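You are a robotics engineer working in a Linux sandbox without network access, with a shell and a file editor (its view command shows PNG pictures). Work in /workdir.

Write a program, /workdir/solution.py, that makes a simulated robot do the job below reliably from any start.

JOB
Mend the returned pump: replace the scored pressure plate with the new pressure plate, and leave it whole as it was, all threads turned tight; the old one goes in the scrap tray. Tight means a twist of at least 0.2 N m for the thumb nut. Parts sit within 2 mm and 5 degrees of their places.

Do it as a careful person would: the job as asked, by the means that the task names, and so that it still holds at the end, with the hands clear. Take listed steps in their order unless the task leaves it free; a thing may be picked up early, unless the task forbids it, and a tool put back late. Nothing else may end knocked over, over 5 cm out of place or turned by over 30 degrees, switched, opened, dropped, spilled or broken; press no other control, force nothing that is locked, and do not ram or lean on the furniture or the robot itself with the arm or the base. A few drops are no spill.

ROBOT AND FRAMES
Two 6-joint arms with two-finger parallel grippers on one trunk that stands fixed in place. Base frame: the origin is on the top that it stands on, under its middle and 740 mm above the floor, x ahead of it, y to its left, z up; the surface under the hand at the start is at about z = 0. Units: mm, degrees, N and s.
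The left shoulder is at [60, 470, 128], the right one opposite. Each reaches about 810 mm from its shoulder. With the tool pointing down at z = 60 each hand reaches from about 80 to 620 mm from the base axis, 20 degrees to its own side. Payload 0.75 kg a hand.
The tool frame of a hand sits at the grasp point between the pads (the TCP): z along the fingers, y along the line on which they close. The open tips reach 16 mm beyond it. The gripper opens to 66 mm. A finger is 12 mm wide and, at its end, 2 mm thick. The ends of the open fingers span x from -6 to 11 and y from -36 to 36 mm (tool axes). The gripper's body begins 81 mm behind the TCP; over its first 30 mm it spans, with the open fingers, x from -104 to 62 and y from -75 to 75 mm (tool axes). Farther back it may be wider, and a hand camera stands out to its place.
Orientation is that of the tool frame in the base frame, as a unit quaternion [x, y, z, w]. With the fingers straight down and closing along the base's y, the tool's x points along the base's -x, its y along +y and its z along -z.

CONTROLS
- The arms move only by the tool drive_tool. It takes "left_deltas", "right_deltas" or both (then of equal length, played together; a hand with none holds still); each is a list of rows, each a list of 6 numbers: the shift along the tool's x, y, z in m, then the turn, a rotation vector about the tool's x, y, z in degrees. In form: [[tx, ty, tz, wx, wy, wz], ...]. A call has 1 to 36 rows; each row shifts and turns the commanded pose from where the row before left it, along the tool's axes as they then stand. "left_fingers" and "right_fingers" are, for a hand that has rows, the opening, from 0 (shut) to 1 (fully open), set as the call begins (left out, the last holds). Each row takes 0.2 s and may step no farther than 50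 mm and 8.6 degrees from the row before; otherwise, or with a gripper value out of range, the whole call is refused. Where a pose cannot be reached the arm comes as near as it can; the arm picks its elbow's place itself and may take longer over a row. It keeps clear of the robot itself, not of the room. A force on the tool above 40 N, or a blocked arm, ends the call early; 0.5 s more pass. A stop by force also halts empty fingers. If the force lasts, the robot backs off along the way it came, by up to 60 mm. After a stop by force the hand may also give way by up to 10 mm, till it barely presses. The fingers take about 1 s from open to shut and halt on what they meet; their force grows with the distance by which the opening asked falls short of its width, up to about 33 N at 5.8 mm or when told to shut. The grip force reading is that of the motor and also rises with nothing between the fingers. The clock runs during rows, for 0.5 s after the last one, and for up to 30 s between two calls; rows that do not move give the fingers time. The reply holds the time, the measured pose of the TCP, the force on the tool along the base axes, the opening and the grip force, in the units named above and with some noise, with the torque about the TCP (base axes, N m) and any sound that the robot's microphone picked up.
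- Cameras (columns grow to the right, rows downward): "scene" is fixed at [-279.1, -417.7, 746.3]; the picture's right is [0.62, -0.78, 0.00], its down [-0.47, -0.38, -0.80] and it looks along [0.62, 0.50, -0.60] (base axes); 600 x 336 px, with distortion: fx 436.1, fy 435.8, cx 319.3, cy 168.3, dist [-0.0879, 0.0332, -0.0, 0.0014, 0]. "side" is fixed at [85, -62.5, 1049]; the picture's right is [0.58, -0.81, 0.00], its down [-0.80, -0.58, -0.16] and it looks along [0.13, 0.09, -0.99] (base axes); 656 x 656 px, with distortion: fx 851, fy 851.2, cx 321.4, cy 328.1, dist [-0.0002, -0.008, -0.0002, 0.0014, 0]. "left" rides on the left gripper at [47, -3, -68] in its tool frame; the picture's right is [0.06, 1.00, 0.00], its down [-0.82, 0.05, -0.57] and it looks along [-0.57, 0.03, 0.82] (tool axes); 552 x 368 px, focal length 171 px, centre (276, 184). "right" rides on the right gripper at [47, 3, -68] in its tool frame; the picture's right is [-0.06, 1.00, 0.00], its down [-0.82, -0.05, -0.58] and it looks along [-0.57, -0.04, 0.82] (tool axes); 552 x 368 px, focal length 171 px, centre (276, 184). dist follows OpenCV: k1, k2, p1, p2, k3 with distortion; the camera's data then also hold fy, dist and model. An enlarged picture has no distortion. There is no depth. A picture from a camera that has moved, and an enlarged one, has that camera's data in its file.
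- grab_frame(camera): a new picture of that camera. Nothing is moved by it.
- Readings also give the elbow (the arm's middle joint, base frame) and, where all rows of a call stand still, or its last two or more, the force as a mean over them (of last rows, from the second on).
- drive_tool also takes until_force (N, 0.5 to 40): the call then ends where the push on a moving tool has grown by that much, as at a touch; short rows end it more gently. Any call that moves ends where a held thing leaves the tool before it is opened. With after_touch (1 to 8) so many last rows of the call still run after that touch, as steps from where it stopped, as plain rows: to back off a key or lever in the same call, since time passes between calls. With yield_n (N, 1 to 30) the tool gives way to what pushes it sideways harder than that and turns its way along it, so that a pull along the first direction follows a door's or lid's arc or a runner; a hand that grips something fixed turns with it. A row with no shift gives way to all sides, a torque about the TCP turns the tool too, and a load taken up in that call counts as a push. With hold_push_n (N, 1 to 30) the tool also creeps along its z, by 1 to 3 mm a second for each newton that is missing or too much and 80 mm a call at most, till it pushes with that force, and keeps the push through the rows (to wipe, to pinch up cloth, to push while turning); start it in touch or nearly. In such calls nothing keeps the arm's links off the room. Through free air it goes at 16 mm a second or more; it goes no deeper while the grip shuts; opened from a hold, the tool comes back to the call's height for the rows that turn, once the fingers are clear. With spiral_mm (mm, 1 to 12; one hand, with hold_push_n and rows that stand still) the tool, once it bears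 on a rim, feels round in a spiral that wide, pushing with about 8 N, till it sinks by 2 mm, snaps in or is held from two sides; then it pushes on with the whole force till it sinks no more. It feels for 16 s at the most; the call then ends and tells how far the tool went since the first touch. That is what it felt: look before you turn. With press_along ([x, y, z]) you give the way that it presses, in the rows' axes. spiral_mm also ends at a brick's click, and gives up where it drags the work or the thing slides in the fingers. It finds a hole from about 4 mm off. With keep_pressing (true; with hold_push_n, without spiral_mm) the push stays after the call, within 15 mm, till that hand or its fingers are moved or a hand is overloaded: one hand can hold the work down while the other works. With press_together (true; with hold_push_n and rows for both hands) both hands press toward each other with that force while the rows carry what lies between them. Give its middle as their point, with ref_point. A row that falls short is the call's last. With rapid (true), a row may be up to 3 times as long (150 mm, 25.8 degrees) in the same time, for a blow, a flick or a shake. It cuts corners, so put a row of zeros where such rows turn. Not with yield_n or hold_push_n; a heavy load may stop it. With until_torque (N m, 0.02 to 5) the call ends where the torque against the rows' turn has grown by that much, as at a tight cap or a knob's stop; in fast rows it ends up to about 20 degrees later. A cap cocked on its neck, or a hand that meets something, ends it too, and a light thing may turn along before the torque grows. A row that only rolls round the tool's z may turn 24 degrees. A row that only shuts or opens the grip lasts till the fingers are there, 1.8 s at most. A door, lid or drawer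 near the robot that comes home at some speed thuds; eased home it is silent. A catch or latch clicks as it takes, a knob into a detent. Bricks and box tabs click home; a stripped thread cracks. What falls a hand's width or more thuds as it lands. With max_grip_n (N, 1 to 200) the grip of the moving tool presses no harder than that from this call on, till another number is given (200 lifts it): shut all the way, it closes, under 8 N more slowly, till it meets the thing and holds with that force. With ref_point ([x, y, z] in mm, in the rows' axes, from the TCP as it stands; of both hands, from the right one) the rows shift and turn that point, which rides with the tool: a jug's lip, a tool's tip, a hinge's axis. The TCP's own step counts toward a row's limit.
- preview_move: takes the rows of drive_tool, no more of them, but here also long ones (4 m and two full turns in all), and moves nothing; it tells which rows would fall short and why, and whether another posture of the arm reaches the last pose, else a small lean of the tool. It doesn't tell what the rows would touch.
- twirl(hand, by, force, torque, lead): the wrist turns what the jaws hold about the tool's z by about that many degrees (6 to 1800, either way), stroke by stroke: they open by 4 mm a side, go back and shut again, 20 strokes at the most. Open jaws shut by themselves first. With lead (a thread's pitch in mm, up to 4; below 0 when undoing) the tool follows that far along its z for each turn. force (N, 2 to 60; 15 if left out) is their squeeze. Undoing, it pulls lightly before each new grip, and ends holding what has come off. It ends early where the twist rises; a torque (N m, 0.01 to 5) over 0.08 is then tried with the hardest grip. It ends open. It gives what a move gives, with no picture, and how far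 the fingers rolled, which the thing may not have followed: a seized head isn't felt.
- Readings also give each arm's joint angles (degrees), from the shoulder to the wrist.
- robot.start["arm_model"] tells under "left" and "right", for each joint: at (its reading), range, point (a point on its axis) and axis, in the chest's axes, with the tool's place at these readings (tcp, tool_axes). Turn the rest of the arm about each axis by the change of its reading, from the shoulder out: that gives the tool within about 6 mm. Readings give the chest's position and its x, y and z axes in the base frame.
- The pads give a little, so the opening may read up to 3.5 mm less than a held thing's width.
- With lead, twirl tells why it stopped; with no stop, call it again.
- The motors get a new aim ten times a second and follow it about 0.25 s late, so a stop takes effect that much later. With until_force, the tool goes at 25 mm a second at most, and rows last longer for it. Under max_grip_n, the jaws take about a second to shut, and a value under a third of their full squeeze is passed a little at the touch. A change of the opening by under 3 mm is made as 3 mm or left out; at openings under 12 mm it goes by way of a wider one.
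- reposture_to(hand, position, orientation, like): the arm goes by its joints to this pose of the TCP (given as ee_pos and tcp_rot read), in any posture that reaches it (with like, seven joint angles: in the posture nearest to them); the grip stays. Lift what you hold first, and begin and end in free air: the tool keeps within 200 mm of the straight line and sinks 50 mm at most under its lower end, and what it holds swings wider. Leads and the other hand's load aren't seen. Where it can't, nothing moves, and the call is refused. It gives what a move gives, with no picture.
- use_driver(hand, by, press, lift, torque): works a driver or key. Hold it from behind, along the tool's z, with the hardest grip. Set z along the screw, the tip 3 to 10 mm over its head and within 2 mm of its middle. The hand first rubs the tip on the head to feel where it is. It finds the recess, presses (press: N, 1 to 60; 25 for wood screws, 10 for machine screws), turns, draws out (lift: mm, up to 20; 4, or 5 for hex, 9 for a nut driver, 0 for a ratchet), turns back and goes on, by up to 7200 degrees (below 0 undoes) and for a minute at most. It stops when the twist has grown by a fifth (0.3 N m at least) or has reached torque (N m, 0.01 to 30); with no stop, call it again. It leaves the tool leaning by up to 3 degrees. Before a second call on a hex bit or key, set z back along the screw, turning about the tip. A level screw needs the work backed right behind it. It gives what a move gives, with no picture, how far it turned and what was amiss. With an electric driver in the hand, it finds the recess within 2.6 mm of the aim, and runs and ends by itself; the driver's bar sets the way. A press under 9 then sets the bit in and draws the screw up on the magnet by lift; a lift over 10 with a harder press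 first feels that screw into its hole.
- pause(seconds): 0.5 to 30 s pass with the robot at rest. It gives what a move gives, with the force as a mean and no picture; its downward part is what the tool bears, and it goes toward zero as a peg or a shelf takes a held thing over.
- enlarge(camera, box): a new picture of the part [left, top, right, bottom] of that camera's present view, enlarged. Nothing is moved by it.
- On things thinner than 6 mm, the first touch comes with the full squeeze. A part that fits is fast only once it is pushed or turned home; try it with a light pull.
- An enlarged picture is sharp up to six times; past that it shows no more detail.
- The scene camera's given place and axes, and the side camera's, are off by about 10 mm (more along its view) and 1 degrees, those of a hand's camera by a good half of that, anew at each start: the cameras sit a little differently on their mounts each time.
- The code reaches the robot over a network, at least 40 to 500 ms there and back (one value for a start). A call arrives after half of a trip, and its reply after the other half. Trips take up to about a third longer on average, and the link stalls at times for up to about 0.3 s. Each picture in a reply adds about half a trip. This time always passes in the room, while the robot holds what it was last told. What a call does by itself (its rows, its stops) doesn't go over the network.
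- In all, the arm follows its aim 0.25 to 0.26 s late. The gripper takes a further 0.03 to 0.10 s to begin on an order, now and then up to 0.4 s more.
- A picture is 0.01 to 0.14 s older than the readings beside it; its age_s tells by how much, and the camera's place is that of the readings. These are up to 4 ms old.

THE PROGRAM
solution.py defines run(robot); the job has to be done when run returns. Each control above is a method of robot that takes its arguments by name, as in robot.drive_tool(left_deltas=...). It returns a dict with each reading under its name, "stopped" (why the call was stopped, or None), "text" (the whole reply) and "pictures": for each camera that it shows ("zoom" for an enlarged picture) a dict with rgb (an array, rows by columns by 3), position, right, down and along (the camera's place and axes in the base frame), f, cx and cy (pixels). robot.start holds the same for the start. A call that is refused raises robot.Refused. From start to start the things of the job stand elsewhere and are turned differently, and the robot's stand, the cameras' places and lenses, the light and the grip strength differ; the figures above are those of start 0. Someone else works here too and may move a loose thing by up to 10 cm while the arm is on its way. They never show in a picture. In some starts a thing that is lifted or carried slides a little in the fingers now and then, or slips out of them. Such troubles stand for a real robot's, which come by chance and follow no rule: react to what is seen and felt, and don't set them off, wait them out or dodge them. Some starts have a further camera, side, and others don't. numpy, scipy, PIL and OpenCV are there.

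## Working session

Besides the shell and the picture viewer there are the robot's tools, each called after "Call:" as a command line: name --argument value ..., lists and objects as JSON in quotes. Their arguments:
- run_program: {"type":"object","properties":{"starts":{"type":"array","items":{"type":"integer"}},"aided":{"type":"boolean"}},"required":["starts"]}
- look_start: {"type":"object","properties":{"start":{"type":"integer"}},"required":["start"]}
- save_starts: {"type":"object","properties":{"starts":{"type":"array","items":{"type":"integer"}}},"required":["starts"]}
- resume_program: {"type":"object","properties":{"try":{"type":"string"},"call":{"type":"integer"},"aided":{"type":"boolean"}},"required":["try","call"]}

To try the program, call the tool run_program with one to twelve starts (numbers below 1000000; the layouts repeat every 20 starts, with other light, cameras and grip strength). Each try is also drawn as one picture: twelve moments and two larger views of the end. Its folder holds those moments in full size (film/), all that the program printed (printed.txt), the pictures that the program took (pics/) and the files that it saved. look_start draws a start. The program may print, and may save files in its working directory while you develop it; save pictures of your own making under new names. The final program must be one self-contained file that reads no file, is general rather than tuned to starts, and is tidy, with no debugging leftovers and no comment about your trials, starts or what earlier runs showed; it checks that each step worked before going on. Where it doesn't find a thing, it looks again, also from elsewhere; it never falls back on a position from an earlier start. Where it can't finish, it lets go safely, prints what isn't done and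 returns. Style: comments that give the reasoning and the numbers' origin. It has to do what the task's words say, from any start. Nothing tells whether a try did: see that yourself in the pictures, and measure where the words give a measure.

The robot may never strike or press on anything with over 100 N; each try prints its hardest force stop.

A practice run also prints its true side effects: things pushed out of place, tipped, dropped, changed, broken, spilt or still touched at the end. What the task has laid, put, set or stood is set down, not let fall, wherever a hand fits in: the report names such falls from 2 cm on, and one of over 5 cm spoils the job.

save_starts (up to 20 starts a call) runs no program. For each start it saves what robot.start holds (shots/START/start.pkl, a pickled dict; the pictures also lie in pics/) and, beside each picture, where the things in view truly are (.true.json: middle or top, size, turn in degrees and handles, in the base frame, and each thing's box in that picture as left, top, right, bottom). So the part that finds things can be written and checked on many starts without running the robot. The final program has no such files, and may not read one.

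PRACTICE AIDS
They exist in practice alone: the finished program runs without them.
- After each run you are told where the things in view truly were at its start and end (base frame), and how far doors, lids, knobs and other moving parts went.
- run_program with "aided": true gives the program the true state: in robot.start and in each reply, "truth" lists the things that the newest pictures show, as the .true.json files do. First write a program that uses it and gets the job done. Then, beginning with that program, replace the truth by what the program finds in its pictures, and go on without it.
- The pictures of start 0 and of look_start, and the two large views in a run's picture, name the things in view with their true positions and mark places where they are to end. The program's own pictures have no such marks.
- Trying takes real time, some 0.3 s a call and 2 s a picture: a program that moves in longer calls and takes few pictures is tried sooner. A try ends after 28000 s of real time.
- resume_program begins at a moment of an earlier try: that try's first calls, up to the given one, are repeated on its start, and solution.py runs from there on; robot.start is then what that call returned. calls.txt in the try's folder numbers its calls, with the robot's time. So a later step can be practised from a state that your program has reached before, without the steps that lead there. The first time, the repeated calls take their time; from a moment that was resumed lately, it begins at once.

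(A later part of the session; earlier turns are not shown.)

```bash
cd /workdir && ls -la . src dev && cat mk.sh && wc -l src/*.py && cat src/a_geom.py src/b_shapes.py
```

```text
.:
total 112
drwxr-xr-x  9 agent agent  4096 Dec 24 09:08 .
drwxr-xr-x 22 root  root   4096 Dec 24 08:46 ..
drwxr-xr-x  2 agent agent  4096 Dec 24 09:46 __pycache__
drwxr-xr-x  3 agent agent  4096 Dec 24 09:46 dev
-rwxr-xr-x  1 agent agent   236 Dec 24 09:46 mk.sh
drwxr-xr-x  2 agent agent  4096 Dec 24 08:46 pics
drwxr-xr-x 21 agent agent  4096 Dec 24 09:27 runs
drwxr-xr-x 22 agent agent  4096 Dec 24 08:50 shots
-rw-r--r--  1 agent agent 69971 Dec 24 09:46 solution.py
drwxr-xr-x  2 agent agent  4096 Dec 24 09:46 src
drwxr-xr-x  3 agent agent  4096 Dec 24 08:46 start0

dev:
total 586208
drwxr-xr-x 3 agent agent      4096 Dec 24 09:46 .
drwxr-xr-x 9 agent agent      4096 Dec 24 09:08 ..
drwxr-xr-x 2 agent agent      4096 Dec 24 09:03 __pycache__
-rw-r--r-- 1 agent agent      1579 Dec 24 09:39 lay.py
-rw-r--r-- 1 agent agent       750 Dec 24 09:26 lib.py
-rw-r--r-- 1 agent agent   1478032 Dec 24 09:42 m1.png
-rw-r--r-- 1 agent agent   4511519 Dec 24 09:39 m2.png
-rw-r--r-- 1 agent agent   2830048 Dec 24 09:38 m3.png
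-rw-r--r-- 1 agent agent      1488 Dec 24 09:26 m_in.py
-rw-r--r-- 1 agent agent      3531 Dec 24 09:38 m_in2.py
-rw-r--r-- 1 agent agent      2427 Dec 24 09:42 m_in3.py
-rw-r--r-- 1 agent agent      1725 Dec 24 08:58 pm0.py
-rw-r--r-- 1 agent agent       663 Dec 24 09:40 st.py
-rw-r--r-- 1 agent agent 197118699 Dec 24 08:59 t1.pkl
-rw-r--r-- 1 agent agent       697 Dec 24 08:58 t1.py
-rw-r--r-- 1 agent agent 197118707 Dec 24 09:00 t2.pkl
-rw-r--r-- 1 agent agent       969 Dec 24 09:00 t2.py
-rw-r--r-- 1 agent agent      1315 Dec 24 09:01 t3.pkl
-rw-r--r-- 1 agent agent      3844 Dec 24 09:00 t3.py
-rw-r--r-- 1 agent agent 197119484 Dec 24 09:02 t4.pkl
-rw-r--r-- 1 agent agent       837 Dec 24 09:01 t4.py
-rw-r--r-- 1 agent agent      1037 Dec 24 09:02 t5.py
-rw-r--r-- 1 agent agent      1437 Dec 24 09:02 t6.py
-rw-r--r-- 1 agent agent       862 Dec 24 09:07 t7.py
-rw-r--r-- 1 agent agent      1559 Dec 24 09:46 t_loc.py
-rw-r--r-- 1 agent agent       659 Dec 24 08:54 util.py
-rw-r--r-- 1 agent agent      6926 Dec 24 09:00 vis0.py

src:
total 104
drwxr-xr-x 2 agent agent  4096 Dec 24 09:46 .
drwxr-xr-x 9 agent agent  4096 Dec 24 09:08 ..
-rw-r--r-- 1 agent agent  2068 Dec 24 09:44 a_geom.py
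-rw-r--r-- 1 agent agent  8686 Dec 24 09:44 b_shapes.py
-rw-r--r-- 1 agent agent  8485 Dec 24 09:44 c_vision.py
-rw-r--r-- 1 agent agent  5209 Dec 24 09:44 d_parts.py
-rw-r--r-- 1 agent agent 15126 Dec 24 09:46 e_arm.py
-rw-r--r-- 1 agent agent  2651 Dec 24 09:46 f_bench.py
-rw-r--r-- 1 agent agent 24272 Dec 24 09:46 g_job.py
-rw-r--r-- 1 agent agent  3695 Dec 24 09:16 x_explore.py
-rw-r--r-- 1 agent agent  2822 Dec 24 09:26 x_explore2.py
-rw-r--r-- 1 agent agent    27 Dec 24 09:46 x_survey.py
-rw-r--r-- 1 agent agent  3447 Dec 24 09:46 z_dev.py
#!/bin/bash
# mk.sh final | mk.sh [extra dev files]
cd /workdir/src
if [ "$1" = final ]; then cat [a-g]_*.py | grep -v '#DEV$' > ../solution.py
else cat [a-g]_*.py "$@" z_dev.py > ../solution.py; fi
python3 -m py_compile ../solution.py
   82 src/a_geom.py
  161 src/b_shapes.py
  161 src/c_vision.py
  111 src/d_parts.py
  292 src/e_arm.py
   61 src/f_bench.py
  502 src/g_job.py
   59 src/x_explore.py
   46 src/x_explore2.py
    1 src/x_survey.py
   65 src/z_dev.py
 1541 total
import dataclasses
import functools
import itertools

import cv2
import numpy as np
from scipy import ndimage

inv = np.linalg.inv
norm = np.linalg.norm


class Trouble(Exception):
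    """A step that did not work out."""


# ---------------------------------------------------------------- geometry
# Poses are 4 x 4 matrices; lengths are in mm and angles in degrees.

def frame(rotation, position):
    pose = np.eye(4)
    pose[:3, :3], pose[:3, 3] = rotation, position
    return pose


def motion(six):
    """The pose for a shift and a rotation vector."""
    return frame(cv2.Rodrigues(np.radians(np.asarray(six[3:6], float)))[0], six[:3])


def vector(pose):
    """The shift and the rotation vector of a pose."""
    r = pose[:3, :3]
    axis = np.array([r[2, 1] - r[1, 2], r[0, 2] - r[2, 0], r[1, 0] - r[0, 1]]) / 2
    angle = np.arctan2(norm(axis), (np.trace(r) - 1) / 2)
    turn = cv2.Rodrigues(r)[0].ravel() if angle > 3 else axis / np.sinc(angle / np.pi)
    return np.r_[pose[:3, 3], np.degrees(turn)]


def at(x=0.0, y=0.0, z=0.0, yaw=0.0):
    return motion([x, y, z, 0, 0, yaw])


def apply(pose, points):
    return np.asarray(points) @ pose[:3, :3].T + pose[:3, 3]


def gap(pose, goal):
    """Shift and turn, in world axes, that lead from one pose to another."""
    return np.r_[goal[:3, 3] - pose[:3, 3], vector(goal @ inv(pose))[3:]]


def moved(pose, six):
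    """The pose after such a shift and turn."""
    return frame(motion(six)[:3, :3] @ pose[:3, :3], pose[:3, 3] + six[:3])


def apart(pose, other):
    """The level distance between two poses."""
    return norm(pose[:2, 3] - other[:2, 3])


def yaw_of(pose):
    return np.degrees(np.arctan2(pose[1, 0], pose[0, 0]))


def tilt_of(pose):
    return np.degrees(np.arccos(np.clip(pose[2, 2], -1, 1)))


def wrap(angle, period=360):
    return (angle + period / 2) % period - period / 2


def nearest_rotation(columns):
    u, _, v = np.linalg.svd(np.array(columns, float).T)
    return u @ v


DOWN = frame(np.diag([-1.0, 1.0, -1.0]), (0, 0, 0))    # fingers down, closing along y


# ---------------------------------------------------------------- shapes
# An edge is a list of samples, each a point and the edge's direction there.

def circle(radius, z, count=36, x=0.0, y=0.0, arc=(0, 360)):
    a = np.radians(arc[0] + (np.arange(count) + 0.5) / count * (arc[1] - arc[0]))
    return np.c_[x + radius * np.cos(a), y + radius * np.sin(a), np.full(count, z),
                 -np.sin(a), np.cos(a), np.zeros(count)]


def line(start, end, count):
    start, way = np.array(start, float), np.subtract(end, start)
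    steps = (np.arange(count)[:, None] + 0.5) / count
    return np.c_[start + steps * way, np.tile(way / norm(way), (count, 1))]


class Shape:
    """What a camera sees of a thing.

    edges: sharp edges. barrels: upright cylinders (x, y, radius, bottom, top) whose
    flanks show as edges. solids: cylinders that hide what is behind them; a sixth
    number is the radius of a bore through one.
    """

    def __init__(self, edges, barrels=(), solids=()):
        self.edges, self.barrels, self.solids = np.vstack(edges), list(barrels), list(solids)

    def __add__(self, other):
        return Shape([self.edges, other.edges], self.barrels + other.barrels, self.solids + other.solids)

    def shifted(self, x=0.0, y=0.0, z=0.0):
        def shift(c):
            return (c[0] + x, c[1] + y, c[2], c[3] + z, c[4] + z, *c[5:])
        return Shape([self.edges + [x, y, z, 0, 0, 0]], map(shift, self.barrels), map(shift, self.solids))

    def outline(self, eye):
        """The edge samples that show from the point eye."""
        found = [self.edges]
        for x, y, radius, bottom, top in self.barrels:
            bearing = np.arctan2(eye[1] - y, eye[0] - x)
            spread = np.arccos(min(radius / np.hypot(eye[0] - x, eye[1] - y), 1))
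            # Seen nearly end on, a flank shrinks to a few pixels.
            for a in (bearing - spread, bearing + spread) if spread > 0.8 else ():
                foot = (x + radius * np.cos(a), y + radius * np.sin(a))
                found.append(line((*foot, bottom), (*foot, top), int((top - bottom) / 4) + 1))
        found = np.vstack(found)
        return found[~self.hides(found[:, :3], eye)]

    def hides(self, points, eye, margin=-0.25):
        """Which points lie behind the solids, each grown by margin."""
        ray = eye - points
        rise = np.where(abs(ray[:, 2]) < 1e-6, 1e-6, ray[:, 2])
        flat = ray[:, 0] + 1j * ray[:, 1]
        hidden = np.zeros(len(points), bool)
        for x, y, radius, bottom, top, *bore in self.solids:
            ends = (np.array([[bottom + 0.25], [top - 0.25]]) - points[:, 2]) / rise
            enter, leave = np.maximum(ends.min(0), 0), np.minimum(ends.max(0), 1)
            start = points[:, 0] - x + 1j * (points[:, 1] - y)
            nearest = np.clip(-(start * flat.conj()).real / (abs(flat) ** 2 + 1e-9), enter, leave)
            hit = (leave > enter) & (abs(start + nearest * flat) < radius + margin)
            if bore:
                hit &= np.maximum(abs(start + enter * flat), abs(start + leave * flat)) > bore[0] - margin
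            hidden |= hit
        return hidden


# The sizes below were measured in enlarged pictures of the parts. The pump's frame has
# its origin on the bench under the shaft, the studs along y and the dowels along x.
STUD_Y, STUD_TOP = 52.0, 118.3
DECK, DOWEL_TOP = 66.0, 73.5            # plate and cover stand on the deck
COVER_EAR, COVER_TOP = 41.2, 61.2
PLATE_FACE, PLATE_TOP = 9.0, 30.4
SPRING_HEIGHT = 14.2


def casing(z, inset=0.0):
    """The outline of body and cover: a circle with an ear round each stud."""
    radius, ear = 39 - inset, 13.15 - inset
    a, y = np.degrees(np.arcsin(ear / radius)), np.sqrt(radius ** 2 - ear ** 2)
    return np.vstack([circle(radius, z, 30, arc=(a - 90, 90 - a)), circle(radius, z, 30, arc=(90 + a, 270 - a)),
                      circle(ear, z, 12, y=STUD_Y, arc=(0, 180)), circle(ear, z, 12, y=-STUD_Y, arc=(180, 360))]
                     + [line((i * ear, j * y, z), (i * ear, j * STUD_Y, z), 4) for i in (1, -1) for j in (1, -1)])


def casing_shape(edges, bottom, top):
    ears = [(0, s * y, 13.15, bottom, top) for y in (STUD_Y, 46, 41, 36) for s in (1, -1)]
    round_part = [(0, 0, 39, bottom, top)]
    return Shape(edges, round_part + ears[:2], round_part + ears)


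def rounded_box(a, b, corner, z):
    """A level rectangle of half sides a and b with round corners."""
    i, j = a - corner, b - corner
    return np.vstack([line((s * a, -j, z), (s * a, j, z), int(j / 2.5)) for s in (1, -1)]
                     + [line((-i, s * b, z), (i, s * b, z), int(i / 2.5)) for s in (1, -1)]
                     + [circle(corner, z, 4, x, y, (k * 90, k * 90 + 90))
                        for k, (x, y) in enumerate([(i, j), (-i, j), (-i, -j), (i, -j)])])


def knurl(outer, inner, z):
    """The zigzag rim of a thumb nut, which has 20 flutes."""
    corners = [apply(at(z=z, yaw=9 * k), (inner if k % 2 else outer, 0, 0)) for k in range(41)]
    return np.vstack([line(a, b, 2) for a, b in zip(corners, corners[1:])])


STUDS = [(0, s * STUD_Y, 3.85, DECK, STUD_TOP) for s in (1, -1)]
PORTS = [(s * 45, 0, 15, 15, 42) for s in (1, -1)]      # there is one, on either side
BODY = casing_shape([casing(47), casing(DECK)], 11, DECK) + Shape(
    [rounded_box(47.5, 84.5, 7.8, 10.7)] + [circle(6.63, 11.7, 16, x, y) for x in (34, -34) for y in (70, -70)],
    STUDS, STUDS + PORTS)       # with the foot and its bolts' washers
COVER_BOSS = Shape([circle(20, COVER_EAR), circle(20, COVER_TOP - 1, 48), circle(19, COVER_TOP, 48),
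                    circle(9.9, COVER_TOP - 1)], [(0, 0, 20, COVER_EAR, COVER_TOP - 1)],
                   [(0, 0, 38, 0, COVER_EAR), (0, 0, 20, COVER_EAR, COVER_TOP - 1)])
COVER_CORE = COVER_BOSS + Shape([circle(39, COVER_EAR - 1, 60), circle(38, COVER_EAR, 60)])
COVER = COVER_BOSS + casing_shape([casing(COVER_EAR - 1), casing(COVER_EAR, 1)] + [
    circle(4.36, COVER_EAR - 1.1, 24, y=y) for y in (STUD_Y, -STUD_Y)], 0, COVER_EAR - 1)
NUT_BORE = Shape([circle(4.31, 15.4, 30)], [], [(0, 0, 12.4, 0.8, 15.2)])
NUT_CORE = NUT_BORE + Shape([circle(12.6, 0.8), circle(12.6, 15), circle(11.9, 15.9)])
NUT = NUT_BORE + Shape([knurl(13, 12.23, 0.8), knurl(13, 12.23, 15), knurl(12.22, 11.5, 15.9)])
RING = Shape([circle(r, z, 48) for r, z in ((20, 0.8), (20, 7.2), (19.2, 8), (13.2, 8), (12.4, 7.2), (12.4, 0.8))],
             [], [(0, 0, 20, 0.8, 7.2, 12.4)])
SPRING = Shape([circle(r, z, 48) for r in (17, 14.2) for z in (1.8, 12.3)],
               [(0, 0, 17, 1.8, 12.3)], [(0, 0, 17, 1.8, 12.3, 14.2)])
PLATE_BOSS = (0, 0, 12, PLATE_FACE, PLATE_TOP - 1.5)
PLATE_CORE = Shape([circle(29, 0.3, 72), circle(29, PLATE_FACE, 72), circle(12, PLATE_FACE),
                    circle(12, PLATE_TOP - 1.5), circle(10.5, PLATE_TOP)],
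                   [PLATE_BOSS], [PLATE_BOSS, (0, 0, 29, 0, PLATE_FACE)])
PLATE = PLATE_CORE + Shape([circle(radius, PLATE_FACE, 16, *apply(at(yaw=angle + half), (23.55, 0, 0))[:2])
                            for radius, angle in ((2.97, 0), (1.92, 70), (1.92, 90), (1.92, 110))
                            for half in (0, 180)])      # two dowel holes and six oil holes
TRAY_FLOOR, TRAY_RIM = 4.0, 28.0
TRAY = Shape([rounded_box(65, 60, 9, TRAY_RIM)])

TIP = 16.0      # the fingertips lie this far beyond the TCP


def finger_edges(opening):
    """The fingers' outline as their own camera sees it, in the tool frame."""
    found = []
    for s in (1, -1):
        near, far, heel, outer, back = [(x, s * (opening / 2 + y), z) for x, y, z in (
            (8.41, -0.12, TIP), (-1.61, -0.12, TIP + 0.08), (-22.1, 5.65, -40), (8.41, 1.43, TIP), (13.44, 13.24, -10))]
        found += [line(near, far, 14)[1:-1], line(far, heel, 40)[1:], line(outer, back, 24)[1:]]
    return Shape(found)


def finger_hull(opening, side):
    """Corners of a convex body that holds one finger."""
    corners = np.array([(8.4, -0.1, TIP), (-1.6, -0.1, TIP), (8.4, 1.5, TIP), (-28, 7.3, -56),
                        (18, 24, -33), (-20, 42, -56), (19, 42, -45), (20, 7, -56)])
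    return (corners + [0, opening / 2, 0]) * [1, side, 1]




def hand_points(opening):
    """Points all over the underside of the hand: fingers, rail, motor and camera."""
    fingers = [(x, side * (opening / 2 + y), z) for side in (1, -1) for xs, y, z in (
        ((-6, 11), 2, TIP), ((-12, 14), 13, -10), ((-20, 0, 18), 24, -33), ((-28, -5, 19), 42, -45)) for x in xs]
    blocks = [(x, y, z) for x0, x1, half, z in ((-45, 45, 77, -78), (-130, -45, 35, -78), (35, 75, 22, -52))
              for x in np.linspace(x0, x1, 7) for y in np.linspace(-half, half, int(half / 7))]
    return np.array(fingers + blocks)
```

```bash
cd /workdir && cat src/c_vision.py src/d_parts.py
```

```text
# ---------------------------------------------------------------- seeing

MAX_SLIDE = 80      # pixels


class View:
    """A picture without distortion, and where its camera is thought to be."""

    def __init__(self, picture, camera, white):
        self.rgb, self.f, self.camera = picture["rgb"], picture["f"], camera
        self.centre = np.array([picture["cx"], picture["cy"]]) - 0.5
        self.size = np.array(self.rgb.shape[1::-1])
        self.covered = np.zeros(self.rgb.shape[:2], np.uint8)
        self.slopes = self.slopes_at(0.8)
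        # Most of a picture is flat, so its median slope is the camera's grain.
        self.grain = max(0.6, float(np.median(norm(self.slopes[0][::4, ::4], axis=2))))
        self.rough = np.hypot(*(norm(slope, axis=2) for slope in self.slopes_at(1.2))) > 3 + 1.5 * self.grain
        # Colours are log ratios against the pale bench, which takes out exposure and cast.
        red, green, blue = np.log((cv2.blur(self.rgb, (3, 3)) + 8.0) / (white + 8.0)).transpose(2, 0, 1)
        self.tints = (red + green + blue) / 3, red - green, green - blue

    def slopes_at(self, blur):
        smooth = cv2.GaussianBlur(self.rgb.astype(np.float32), (0, 0), blur)
        return cv2.Scharr(smooth, -1, 1, 0) / 32, cv2.Scharr(smooth, -1, 0, 1) / 32

    def project(self, points):
        local = apply(inv(self.camera), points)
        return local[..., :2] / np.maximum(local[..., 2:], 1e-3) * self.f + self.centre

    def ground(self, pixels, z):
        """Where the rays through some pixels meet the level z."""
        flat = (pixels - self.centre) / self.f
        rays = flat @ self.camera[:3, :2].T + self.camera[:3, 2]
        return self.camera[:3, 3] + rays * abs((z - self.camera[2, 3]) / (rays[..., 2:] + 1e-9))

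    def scale(self, point):
        """Pixels per mm at a point."""
        return self.f / max(apply(inv(self.camera), point)[2], 30)

    def cover(self, points):
        """Leave out the part of the picture that a convex body takes up."""
        hull = cv2.convexHull(np.clip(self.project(points), -2e4, 2e4).astype(np.int32))
        cv2.fillConvexPoly(self.covered, hull, 1)
        cv2.polylines(self.covered, [hull], True, 1, 9)

    def sample(self, image, pixels):
        index = np.clip(pixels + 0.5, 0, self.size - 1).astype(int)
        return image[index[..., 1], index[..., 0]]

    def shows(self, pixels):
        return ((pixels > 3) & (pixels < self.size - 4)).all(-1) & (self.sample(self.covered, pixels) == 0)

    def outline(self, shape, pose, others=()):
        """A shape's edge samples that nothing hides: own points, pixels, and normals in the picture."""
        eye = self.camera[:3, 3]
        edges = shape.outline(apply(inv(pose), eye))
        for other, place in others:
            edges = edges[~other.hides(apply(inv(place) @ pose, edges[:, :3]), apply(inv(place), eye), 0.8)]
        pixels = self.project(apply(pose, edges[:, :3]))
        along = self.project(apply(pose, edges[:, :3] + 0.01 * edges[:, 3:])) - pixels
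        along /= norm(along, axis=1, keepdims=True) + 1e-12
        return edges[:, :3], pixels, along[:, ::-1] * [1, -1]

    def edges_near(self, pixels, normals, reach):
        """Offsets and weights of the picture's edges that cross each normal within reach pixels."""
        steps = np.arange(-np.ceil(reach) - 0.5, np.ceil(reach) + 0.6, 0.5)
        along = normals[:, ::-1] * [-1, 1]
        places = (pixels[:, None] + steps[:, None] * normals[:, None]).astype(np.float32)
        du, dv = (sum(cv2.remap(slope, places + np.float32(side * along[:, None]), None, cv2.INTER_CUBIC)
                      for side in (-0.8, 0.8)) / 2 for slope in self.slopes)
        across, askew = (norm(du * d[:, None, :1] + dv * d[:, None, 1:], axis=2) for d in (normals, along))
        before, here, after = across[:, :-2], across[:, 1:-1], across[:, 2:]
        peak = (here > before) & (here >= after) & (here > 2.5 * self.grain) & (askew[:, 1:-1] < 0.7 * here)
        offsets = steps[1:-1] + peak * 0.25 * (before - after) / np.minimum(before - 2 * here + after, -1e-6)
        return offsets, peak * here / (here + 5 * self.grain)

    def edge_maps(self):
        """For eight directions, how much each pixel looks like an edge across it (-1 to 1)."""
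        du, dv = self.slopes_at(1.5)
        uu, vv, uv = (du * du).sum(2), (dv * dv).sum(2), (du * dv).sum(2)
        gain = (self.covered == 0) / (uu + vv + (3 + 1.3 * self.grain) ** 2)
        return np.array([np.pad(((uu - vv) * np.cos(a) + 2 * uv * np.sin(a)) * gain, MAX_SLIDE)
                         for a in np.arange(8) * np.pi / 4], np.float32)


def camera_of(picture):
    return frame(nearest_rotation([picture["right"], picture["down"], picture["along"]]), picture["position"])


def fit(sights, pose, spread, others=(), reaches=(6, 4, 2.5, 1.5), pivot=None):
    """Move a pose until its shape's edges lie on the pictures' edges.

    sights: pairs of view and shape. spread: how far the pose may be off, as shift and
    turn in the frame pivot (the pose itself if left out); 0 holds that freedom fast.
    reaches: search widths in pixels, coarse to fine. Gives the pose and the share of
    the visible outline that was found in the pictures.
    """
    pivot = pose if pivot is None else pivot
    own, spread = inv(pivot) @ pose, np.asarray(spread, float)
    free = np.nonzero(spread)[0]
    change, share = np.zeros(6), 0.0
    for reach in reaches:
        samples = []
        for view, shape in sights:
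            points, pixels, normals = view.outline(shape, pivot @ motion(change) @ own, others)
            keep = view.shows(pixels)
            if keep.any():
                samples.append((view, points[keep], pixels[keep], normals[keep]))
        if sum(len(s[1]) for s in samples) < 12:
            return pose, 0.0
        offsets, weights = (np.vstack(part) for part in zip(*[v.edges_near(p, n, reach) for v, _, p, n in samples]))

        def shifts(six):
            now = pivot @ motion(six) @ own
            return np.concatenate([((v.project(apply(now, x)) - p) * n).sum(1) for v, x, p, n in samples])

        slope = np.array([shifts(change + 0.01 * np.eye(6)[k]) / 0.01 for k in free]).T
        step, rows = np.zeros(len(free)), np.arange(len(slope))
        for width in reach * np.array([0.6, 0.45, 0.35, 0.3]):
            misses = offsets - (slope @ step)[:, None]
            pull = weights / (1 + (misses / width) ** 2)
            best = pull.argmax(1)
            # Neighbouring samples err together, so each counts as good to 1 px only.
            weighted = slope.T * pull[rows, best] / max(1.0, width ** 2)
            step += np.linalg.solve(weighted @ slope + np.diag(spread[free] ** -2),
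                                    weighted @ misses[rows, best] - (change[free] + step) / spread[free] ** 2)
        change[free] += step
        misses = offsets - (slope @ step)[:, None]
        share = float(((weights > 0) * np.exp(-0.5 * (misses / 0.7) ** 2)).max(1).mean())
    return pivot @ motion(change) @ own, share


def slide(view, shape, pose, reach, others=()):
    """Slide a shape level, by up to reach mm, to where it fits the picture best."""
    points, pixels, normals = view.outline(shape, pose, others)
    keep = ((pixels > 0) & (pixels < view.size - 1)).all(1)
    if keep.sum() < 12:
        return pose, -1.0
    middle = apply(pose, points[keep].mean(0))
    reach = min(int(reach * view.scale(middle)), MAX_SLIDE)
    span = 2 * reach + 1
    directions = np.round(np.arctan2(normals[keep, 1], normals[keep, 0]) * 8 / np.pi).astype(int) % 8
    score = np.zeros((span, span), np.float32)
    for (u, v), k in zip(np.round(pixels[keep]).astype(int) + MAX_SLIDE - reach, directions):
        score += view.edge_maps[k, v:v + span, u:u + span]
    shift = np.array(np.unravel_index(score.argmax(), score.shape))[::-1] - reach
    return at(*(view.ground(view.project(middle) + shift, middle[2]) - middle)) @ pose, float(score.max() / len(keep))


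def best_of(results):
    return max(results, key=lambda result: result[1], default=(None, 0.0))


def leading(results, count, spacing=0.0):
    """The poses with the best scores, no two of them nearer than spacing."""
    kept = []
    for pose, _ in sorted(results, key=lambda result: -result[1]):
        if len(kept) < count and all(norm(pose[:3, 3] - other[:3, 3]) >= spacing for other in kept):
            kept.append(pose)
    return kept


# ---------------------------------------------------------------- the loose things
# Colour tests take a pixel's lightness, redness and yellowness (View.tints).

def brass(light, red, yellow):
    return (yellow > 0.5) | (light > -0.3) & (yellow > 0.15) | (light > 0.1)    # it may glare white


def burnt(light, red, yellow):
    return (light < -0.5) & (red > 0.1) & (red < 0.7) & (yellow < 0.6)


def blued(light, red, yellow):
    return (light < -0.4) & (yellow < -0.15)


def pale(light, red, yellow):
    return (light > -0.9) & (abs(red) < 0.2) & (abs(yellow) < 0.25)


def scarlet(light, red, yellow):
    return (red > 0.5) & (yellow < 0.4)


@dataclasses.dataclass(eq=False)
class Part:
    """A loose thing. Its frame has the origin in the middle of its foot."""
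    name: str
    shape: Shape
    core: Shape             # the edges that look the same however it is turned
    period: float           # the turn after which it looks the same; 0 if it is round
    colour: object
    face: np.ndarray        # where that colour shows
    radius: float
    height: float
    width: float = 0.0      # where the fingers take it
    grip: float = 0.0       # the fingertips' height over its foot
    seat: np.ndarray = None     # its place in the pump's frame
    entry: float = 0.0      # the height at which its foot meets the stud, boss or dowels
    pose: np.ndarray = None     # where it was last seen
    fitted: bool = False

    def box(self, pose, margin):
        reach = self.radius + margin
        return apply(pose, np.vstack([circle(reach, z, 12)[:, :3] for z in (0, self.height)]))

    def grasp(self, pose, yaw):
        """The tool's pose for taking it from above with the hand at that yaw."""
        return pose @ at(z=self.grip + TIP, yaw=yaw - yaw_of(pose)) @ DOWN

    def turned(self, pose):
        """The turns of a pose that a search has to try."""
        angular = self.period and self.core is self.shape
        return [pose @ at(yaw=yaw) for yaw in np.arange(0, self.period, 7.5)] if angular else [pose]

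    def locate(self, view, guesses, reach, others=(), tilt=1.0, tries=3):
        """Its pose within reach mm of one of the guesses, and how well that fits."""
        slid = [slide(view, self.core, pose, reach, others) for guess in guesses for pose in self.turned(guess)]
        spread, results = [3, 3, 3, tilt, tilt, 3 * bool(self.period)], []
        for pose in leading(slid, tries, reach / 6):
            pose, _ = fit([(view, self.core)], pose, spread, others, (4, 3))
            if self.core is not self.shape:
                pose, _ = best_of([slide(view, self.shape, pose @ at(yaw=yaw), 0, others)
                                   for yaw in np.arange(-self.period / 2, self.period / 2, 2)])
            pose, share = fit([(view, self.shape)], pose, spread, others, (3, 2, 1.5))
            _, pixels, _ = view.outline(Shape([self.face], [], self.shape.solids), pose, others)
            pixels = pixels[view.shows(pixels)]
            if len(pixels) > 8 and view.sample(self.colour(*view.tints), pixels).mean() > 0.5:
                results.append((pose, share))
        return best_of(results)

    def search(self, view, z, allowed):
        """Its likeliest pose anywhere in a picture, with its foot at the level z."""
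        marks = view.rough & ndimage.binary_dilation(self.colour(*view.tints)) & (view.covered == 0)
        spots = view.ground(np.argwhere(marks)[:, ::-1], z + self.height / 2)
        cells, counts = np.unique(np.round(spots[:, :2] / 40) * 40, axis=0, return_counts=True)
        guesses = [at(x, y, z) for x, y in cells[counts > 8] if -50 < x < 550 and abs(y) < 550]
        slid = [slide(view, self.core, pose, max(30, self.radius * 0.8))
                for guess in guesses for pose in self.turned(guess)[::2]]
        found = leading([result for result in slid if allowed(result[0])], 3, self.radius / 2)
        return best_of([self.locate(view, [at(z=dz) @ pose for dz in (-8, 0, 8)], 10, tries=1) for pose in found])


def make_nut(side):
    return Part("thumb nut", NUT, NUT_CORE, 18, brass, circle(8.5, 15.9), radius=13, height=16, width=25.5, grip=3,
                seat=at(0, side * STUD_Y, DECK + COVER_EAR), entry=STUD_TOP)


def make_plate(name, colour):
    return Part(name, PLATE, PLATE_CORE, 180, colour, circle(18, PLATE_FACE), radius=29, height=PLATE_TOP,
                width=24, grip=13, seat=at(z=DECK), entry=DOWEL_TOP)


def make_cover():
    return Part("cover", COVER, COVER_CORE, 180, pale, circle(30, COVER_EAR), radius=65, height=COVER_TOP,
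                width=40, grip=COVER_EAR + 3, seat=at(z=DECK), entry=STUD_TOP)


def make_spring():
    return Part("plate spring", SPRING, SPRING, 0, blued, circle(15.6, 13), radius=17, height=SPRING_HEIGHT,
                width=34, grip=3.5, seat=at(z=DECK + PLATE_FACE), entry=DECK + PLATE_TOP)


def make_ring():
    return Part("backing ring", RING, RING, 0, pale, circle(16, 8), radius=20, height=8, width=40, grip=1.8,
                seat=at(z=DECK + PLATE_FACE + SPRING_HEIGHT), entry=DECK + PLATE_TOP)


def make_tray():
    return Part("scrap tray", TRAY, TRAY, 180, scarlet, circle(45, TRAY_RIM / 2), radius=85, height=TRAY_RIM)
```

```bash
cd /workdir && cat src/e_arm.py src/f_bench.py
```

```text
# ---------------------------------------------------------------- the arms

JOINTS = [0, 1, 3, 4, 5, 6]     # the third of the seven readings is no joint on this arm
FULL_OPENING = 66.0
ROLL_LIMIT = 165.0              # the wrist rolls 175 degrees either way
MAX_SAG = np.array([2, 8, 6, 3, 4, 0.5])    # trailing by more than this is no sag but an obstacle


class Arm:
    """One arm with its hand camera.

    The motors' readings miss the true pose by millimetres and degrees, so all poses
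    here are in a world frame tied to the pump: each sight of the pump refines a model
    of joint offsets that turns readings into such poses.
    """

    def __init__(self, robot, side):
        self.robot, self.side = robot, side
        model = robot.start["arm_model"][side]
        chest = frame(nearest_rotation(robot.start["chest axes"]), robot.start["chest position"])
        self.zero = np.array(model["at"])[JOINTS]
        self.limits = np.array(model["range"])[JOINTS]
        self.points = apply(chest, np.array(model["point"])[JOINTS])
        axes = np.array(model["axis"])[JOINTS] @ chest[:3, :3].T
        self.axes = axes / norm(axes, axis=1, keepdims=True)
        self.tool = chest @ frame(nearest_rotation(model["tool_axes"]), model["tcp"])
        # The last joint rolls the tool about its own z: make that exact.
        self.points[5] = self.tool[:3, 3]
        self.axes[5] = self.tool[:3, 2] * np.sign(self.axes[5] @ self.tool[:3, 2])
        self.lens = robot.start["pictures"][side]
        self.mount = inv(self.tool) @ camera_of(self.lens)
        colours = self.lens["rgb"].reshape(-1, 3)
        self.white = np.median(colours[colours[:, 1] >= np.percentile(colours[:, 1], 70)], axis=0)
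        self.errors = np.zeros(10)      # six joint offsets, then shift and yaw of the stand
        self.remainder = np.zeros(6)    # what the model left unexplained at the last sight
        self.sightings = []
        self.calibrated = False
        self.read(robot.start)
        self.restart()

    # -- kinematics

    def chain(self, joints):
        """The tool's pose for joint angles, and its change per degree of each joint."""
        pose, points, axes = np.eye(4), [], []
        for point, axis, angle in zip(self.points, self.axes, joints - self.zero):
            points.append(apply(pose, point))
            axes.append(pose[:3, :3] @ axis)
            turn = cv2.Rodrigues(axis * np.radians(angle))[0]
            pose = pose @ frame(turn, point - turn @ point)
        pose = pose @ self.tool
        return pose, np.c_[np.radians(np.cross(axes, pose[:3, 3] - points)), axes].T

    def stand(self, errors):
        middle = at(250, 50)    # turning about the work area keeps yaw and shift apart
        return middle @ at(*errors[6:]) @ inv(middle)

    def pose_at(self, joints):
        return moved(self.stand(self.errors) @ self.chain(joints + self.errors[:6])[0], self.remainder)

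    @property
    def pose(self):
        return self.pose_at(self.joints)

    @property
    def shoulder(self):
        return self.stand(self.errors) @ at(*self.points[1])

    def solve(self, goal, start=None):
        """The joint angles for a pose, or None if it is out of reach."""
        goal = inv(self.stand(self.errors)) @ moved(goal, -self.remainder)
        joints = (self.joints if start is None else start) + self.errors[:6]
        for _ in range(30):
            pose, rates = self.chain(joints)
            miss = gap(pose, goal)
            if norm(miss) < 0.01:
                joints = wrap(joints - self.errors[:6])
                inside = (joints > self.limits[:, 0] + 4) & (joints < self.limits[:, 1] - 4)
                return joints if inside.all() and abs(joints[3]) < 90 else None
            step = np.linalg.solve(rates.T @ rates + 1e-4 * np.eye(6), rates.T @ miss)
            joints = joints + step * min(1, 20 / abs(step).max())
        return None

    def leaning(self, goal, start=None):
        """The joint angles for a pose, with the tool leaning outward if the arm is too short for it."""
        out = (goal[:2, 3] - self.shoulder[:2, 3]) / apart(goal, self.shoulder)
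        for lean in range(0, 45, 4):
            joints = self.solve(moved(goal, np.r_[0, 0, 0, lean * out[1], -lean * out[0], 0]), start)
            if joints is not None and joints[2] > 15:       # a straight elbow has no grip on the radius
                return joints
        raise Trouble("a place is out of the %s arm's reach" % self.side)

    def yaw_for(self, place, roll):
        """The hand's yaw over a place when the wrist is at that roll."""
        out = place[:2, 3] - self.shoulder[:2, 3]
        yaw = np.degrees(np.arctan2(out[1], out[0]))
        return yaw + roll - self.leaning(at(*place[:3, 3], yaw) @ DOWN)[5]

    def learn(self, pose):
        """Take in that the tool was seen to be at this pose."""
        self.sightings.append((self.joints, pose))
        kept = []
        for joints, seen in self.sightings[::-1]:
            if all(abs(joints - other).max() > 3 for other, _ in kept):
                kept.append((joints, seen))
        self.sightings = kept[:16][::-1]
        spread = np.array([0.6, 0.6, 0.9, 2.5, 2.5, 3, 40, 40, 1.5, 5])   # the wrist joints err most

        def misfit(errors):
            stand = self.stand(errors)
            return np.concatenate([gap(stand @ self.chain(joints + errors[:6])[0], seen) / ([0.3] * 3 + [0.2] * 3)
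                                   for joints, seen in self.sightings] + [errors / spread])

        for _ in range(3):
            misses = misfit(self.errors)
            slope = np.array([(misfit(self.errors + 0.01 * e) - misses) / 0.01 for e in np.eye(10)]).T
            self.errors = self.errors - np.linalg.lstsq(slope, misses, rcond=None)[0]
        self.remainder = np.zeros(6)
        self.remainder = gap(self.pose, pose)

    # -- readings

    def read(self, reply):
        self.twist = reply[self.side + "_moment"][2]
        self.opening = reply[self.side + "_gripper_width"]
        self.force = np.array(reply.get(self.side + "_mean force", reply[self.side + "_wrist_force"]))
        # The angles come in steps of 0.1 degree, nearly 1 mm; the TCP's position is finer.
        joints = np.array(reply[self.side + "_joint angles"])[JOINTS]
        pose, rates = self.chain(joints)
        miss = np.array(reply[self.side + "_ee_pos"]) - pose[:3, 3]
        self.joints = joints + rates[:3].T @ np.linalg.solve(rates[:3] @ rates[:3].T + 0.5 * np.eye(3), miss)

    def restart(self):
        """After a stop the controller aims about where the arm is, with the slack unknown."""
        self.aim = self.joints.copy()
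        self.way = np.zeros(6)          # the way each joint was last driven
        self.sag = np.zeros(6)          # aim less reading, in the middle of the slack

    def slack(self, joints):
        """How far each joint trails its aim, from sweeps to and fro; the shoulder's friction grows with its load."""
        return np.array([0.12, np.clip(0.56 + 0.007 * joints[1], 0.35, 0.9), 0.27, 0.05, 0.1, 0.18])

    # -- moving

    def drive(self, aims, **options):
        """Aim at some joint angles, a row each; tells whether until_torque ended that."""
        poses = [self.chain(aim)[0] for aim in [self.aim, *aims]]
        rows = [(vector(inv(a) @ b) / [1000, 1000, 1000, 1, 1, 1]).round(7).tolist() for a, b in zip(poses, poses[1:])]
        reply = self.robot.drive_tool(**{self.side + "_deltas": rows}, **options)
        self.read(reply)
        self.aim = aims[-1]
        if reply["stopped"]:
            self.restart()
            if "until_torque" not in options or "torque" not in reply["stopped"]:
                raise Trouble(reply["stopped"])
        return bool(reply["stopped"])

    def play(self, path, **options):
        """Drive through joint angles, leading every joint by its slack."""
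        for first in range(0, len(path), 36):
            before = last = self.joints
            aims = [self.aim]
            for joints in path[first:first + 36]:
                moves = abs(joints - last) > 0.02
                self.way = np.where(moves, np.sign(joints - last), self.way)
                last = np.where(moves, joints, last)
                aims.append(np.where(moves, joints + self.sag + self.way * self.slack(joints), aims[-1]))
            if self.drive(aims[1:], **options):
                return True
            trail = self.aim - self.joints - self.way * self.slack(self.joints)
            self.sag = np.clip(np.where(last != before, trail, self.sag), -MAX_SAG, MAX_SAG)
        return False

    def route(self, start, end, pace=24.0, straight=True):
        """Rows of joint angles at up to pace mm each, on a line or else joint by joint."""
        poses = [self.pose_at(joints) for joints in np.linspace(start, end, 9)]
        steps = np.array([gap(a, b) for a, b in zip(poses, poses[1:])]) * 8
        # Easing in and out makes the middle rows half as long again as the mean.
        count = int(1.5 * max(norm(steps[:, :3], axis=1).max() / pace, norm(steps[:, 3:], axis=1).max() / 7)) + 1
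        shares = np.linspace(0, 1, count + 1)[1:]
        path = []
        for share in shares * shares * (3 - 2 * shares):
            joints = start + share * (end - start)
            exact = self.solve(moved(poses[0], share * gap(poses[0], poses[-1])), joints) if straight else None
            path.append(joints if exact is None else exact)
        return path

    def go(self, goal, pace=24.0, straight=True):
        path = self.route(self.joints, self.leaning(goal), pace, straight)
        self.play(path + path[-1:] * (len(path) > 2))

    def nudge(self, goal, point):
        """One small step toward a pose, exact above all for the level place of a point of the tool.

        A big joint that has to turn round lands least surely, so the wrist takes over where it can.
        """
        here = self.pose @ at(*point)
        rates = np.array([gap(here, self.pose_at(self.joints + 0.1 * e) @ at(*point)) / 0.1 for e in np.eye(6)]).T
        weight = 1 / np.array([0.15, 0.15, 0.6, 0.3, 0.3, 0.25])
        rates, miss = rates * weight[:, None], gap(here, goal @ at(*point)) * weight
        choices = []
        for used in itertools.product((0, 1), (0, 1), (0, 1), (1,), (1,), (0, 1)):
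            step = np.linalg.lstsq(rates * used, miss, rcond=None)[0] * used
            bother = np.where(step * self.way > 0, 0.3, 1.0) * [2, 4, 3, 0, 0, 0.7] @ used
            choices.append((step, -np.sum((rates @ step - miss) ** 2) - bother))
        step = best_of(choices)[0]
        self.play([self.joints + step * min(1, 3 / max(abs(step).max(), 1e-6))])

    def settle(self, goal, within, point=(0, 0, TIP), height=1.0):
        """Nudge until a point of the tool is that near its place; tells whether it got there."""
        for attempt in range(14):
            miss = gap(self.pose @ at(*point), goal @ at(*point)) / (1 + attempt / 20)
            if norm(miss[:2]) < within and abs(miss[2]) < height and norm(miss[3:]) < 0.3 + within:
                return True
            self.nudge(goal, point)
            if norm(self.force) > 28:
                break
        return False

    def lower(self, goal):
        """Go straight down to a pose, or till something bears the hand; gives the height left.

        Friction alone shows as some newtons, so a touch is a push together with a stall.
        """
        top = left = self.pose[2, 3] - goal[2, 3]
        sag = self.sag
        for _ in range(25):
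            step = min(left, 3.0 if top - left < 8 or left < 12 else 7.0)
            self.go(at(z=left - step) @ goal, 4)
            before, left = left, self.pose[2, 3] - goal[2, 3]
            dlog('    lower', round(step, 1), gap(goal, self.pose), self.force)  #DEV
            if left < 0.5 or self.force[2] > (10 if before - left < 0.4 * step else 20):
                break
        self.relax(sag)
        return left

    def relax(self, sag):
        """Stop pressing: aim where the arm is, given its sag in free air."""
        self.sag, self.way = sag, np.zeros(6)
        self.drive(list(np.linspace(self.aim, self.joints + sag, 3)[1:]))

    def fingers(self, opening):
        self.drive([self.aim], **{self.side + "_fingers": min(1.0, opening / FULL_OPENING)})

    def roll(self, angle, opening, pace=23.0, **options):
        """Set the fingers, give them time, and roll the wrist alone to an angle."""
        count = int(abs(angle - self.joints[5]) / pace) + 1
        path = [np.r_[self.joints[:5], roll] for roll in np.linspace(self.joints[5], angle, count + 1)]
        return self.play(path[:1] + path, **{self.side + "_fingers": opening / FULL_OPENING}, **options)

    # -- looking

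    def look(self, points=None, most=4.0):
        """A picture from the hand, enlarged up to most times round some points of the world."""
        view = self.picture(self.pose @ self.mount, points, most)
        for side in (1, -1):
            view.cover(apply(self.pose, finger_hull(self.opening, side)))
        return view

    def look_round(self):
        """A picture of all that shows above the fingers: 47 degrees to each side."""
        return self.look(apply(self.pose @ self.mount, [(-106, -107, 100), (106, 30, 100)]))

    def picture(self, camera, points, most):
        size = np.array(self.lens["rgb"].shape[1::-1])
        low, high = np.zeros(2), size
        if points is not None:
            local = apply(inv(camera), points)
            pixels = local[:, :2] / np.maximum(local[:, 2:], 10) * self.lens["f"] + [self.lens["cx"], self.lens["cy"]]
            low, high = np.clip(pixels.min(0), 0, size), np.clip(pixels.max(0), 0, size)
        # Keep the picture's own shape exactly, so that the pixels stay square.
        unit = size // np.gcd(*size)
        span = np.minimum(np.ceil(max(((high - low) / unit).max(), size[0] / unit[0] / most)) * unit, size)
        corner = np.clip(np.round((low + high - span) / 2), 0, size - span)
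        reply = self.robot.enlarge(camera=self.side, box=[int(value) for value in np.r_[corner, corner + span]])
        return View(reply["pictures"]["zoom"], camera, self.white)

    def find_camera(self):
        """Find how the camera sits on its mount from the fingers' outline at two openings."""
        sights = []
        tips = [(x, y, z) for x, z in ((20, TIP), (-15, -5)) for y in (-45, 45)]
        for opening, points in ((24, None), (FULL_OPENING, tips), (FULL_OPENING, None)):
            if abs(self.opening - opening) > 1:
                self.fingers(opening)
            sights.append((self.picture(self.mount, points, 3), finger_edges(self.opening)))
        guesses = [slide(*sights[-1], at(*(depth * self.mount[:3, 2])), 16) for depth in range(-24, 25, 2)]
        tool, share = best_of([fit(sights, guess, [5, 5, 5, 0.6, 0.6, 0.6], reaches=(8, 5, 3, 2, 1.5))
                               for guess in leading(guesses, 4)])
        dlog('camera', self.side, round(share, 2), vector(tool))  #DEV
        if share > 0.6:
            self.mount = inv(tool) @ self.mount
        return share > 0.6


# ---------------------------------------------------------------- the bench

CELL = 5.0


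def depth_in(mask):
    return ndimage.distance_transform_edt(mask) * CELL


class Bench:
    """A map of where the bench was seen bare, and of how high things stand on it."""

    def __init__(self):
        self.x, self.y = np.mgrid[-150:750:CELL, -700:700:CELL]
        self.bare = np.zeros(self.x.shape, bool)
        self.mapped = False
        self.furnish([])

    def cells(self, points):
        index = np.round((np.asarray(points)[..., :2] - [self.x[0, 0], self.y[0, 0]]) / CELL).astype(int)
        return tuple(np.moveaxis(np.clip(index, 0, np.array(self.x.shape) - 1), -1, 0))

    def distance(self, x, y):
        return np.hypot(self.x - x, self.y - y)

    def add(self, view):
        """Mark the wide plain stretches that a picture shows; the gaps in a drawing are too small."""
        plain = ~ndimage.binary_dilation(view.rough, iterations=2) & pale(*view.tints)
        pixels = view.project(np.dstack([self.x, self.y, 0 * self.x]))
        patches, _ = ndimage.label(depth_in(view.shows(pixels) & view.sample(plain, pixels)) > 18)
        wide = (np.bincount(patches.ravel()) > 100)[patches] & (patches > 0)
        if wide.any():
            self.bare |= depth_in(~wide) <= 22

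    def surrounds(self, pose, radius):
        """Whether there is bare bench beside a place, as there is not beside a drawing on the leaflet."""
        return self.bare[self.cells(apply(pose, circle(radius + 25, 0)[:, :3]))].mean() > 0.15

    def furnish(self, posts):
        """Work out the heights, given the known things as upright posts (x, y, radius, top)."""
        # What else is there is the leaflet, which leans back: 265 mm up over 135 mm.
        heights = np.minimum(2 * depth_in(~self.bare), 240) * self.mapped
        taken = ~self.bare
        for x, y, radius, top in posts:
            inside = self.distance(x, y) <= radius + CELL / 2
            heights, taken = np.maximum(heights, inside * top), taken | inside
        self.room = depth_in(~taken)
        self.tight, self.safe = (
            cv2.dilate(heights, cv2.getStructuringElement(cv2.MORPH_ELLIPSE, (size, size))) + margin
            for size, margin in ((3, 5), (9, 18)))

    def crowding(self, points):
        """A cost for how near some points come to things."""
        cells = self.cells(points)
        return sum(weight * np.clip(heights[cells] - points[..., 2], 0, 10).sum(-1)
                   for weight, heights in ((10, self.tight), (1, self.safe)))

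    def clears(self, points):
        return (points[..., 2] >= self.safe[self.cells(points)]).all()
```

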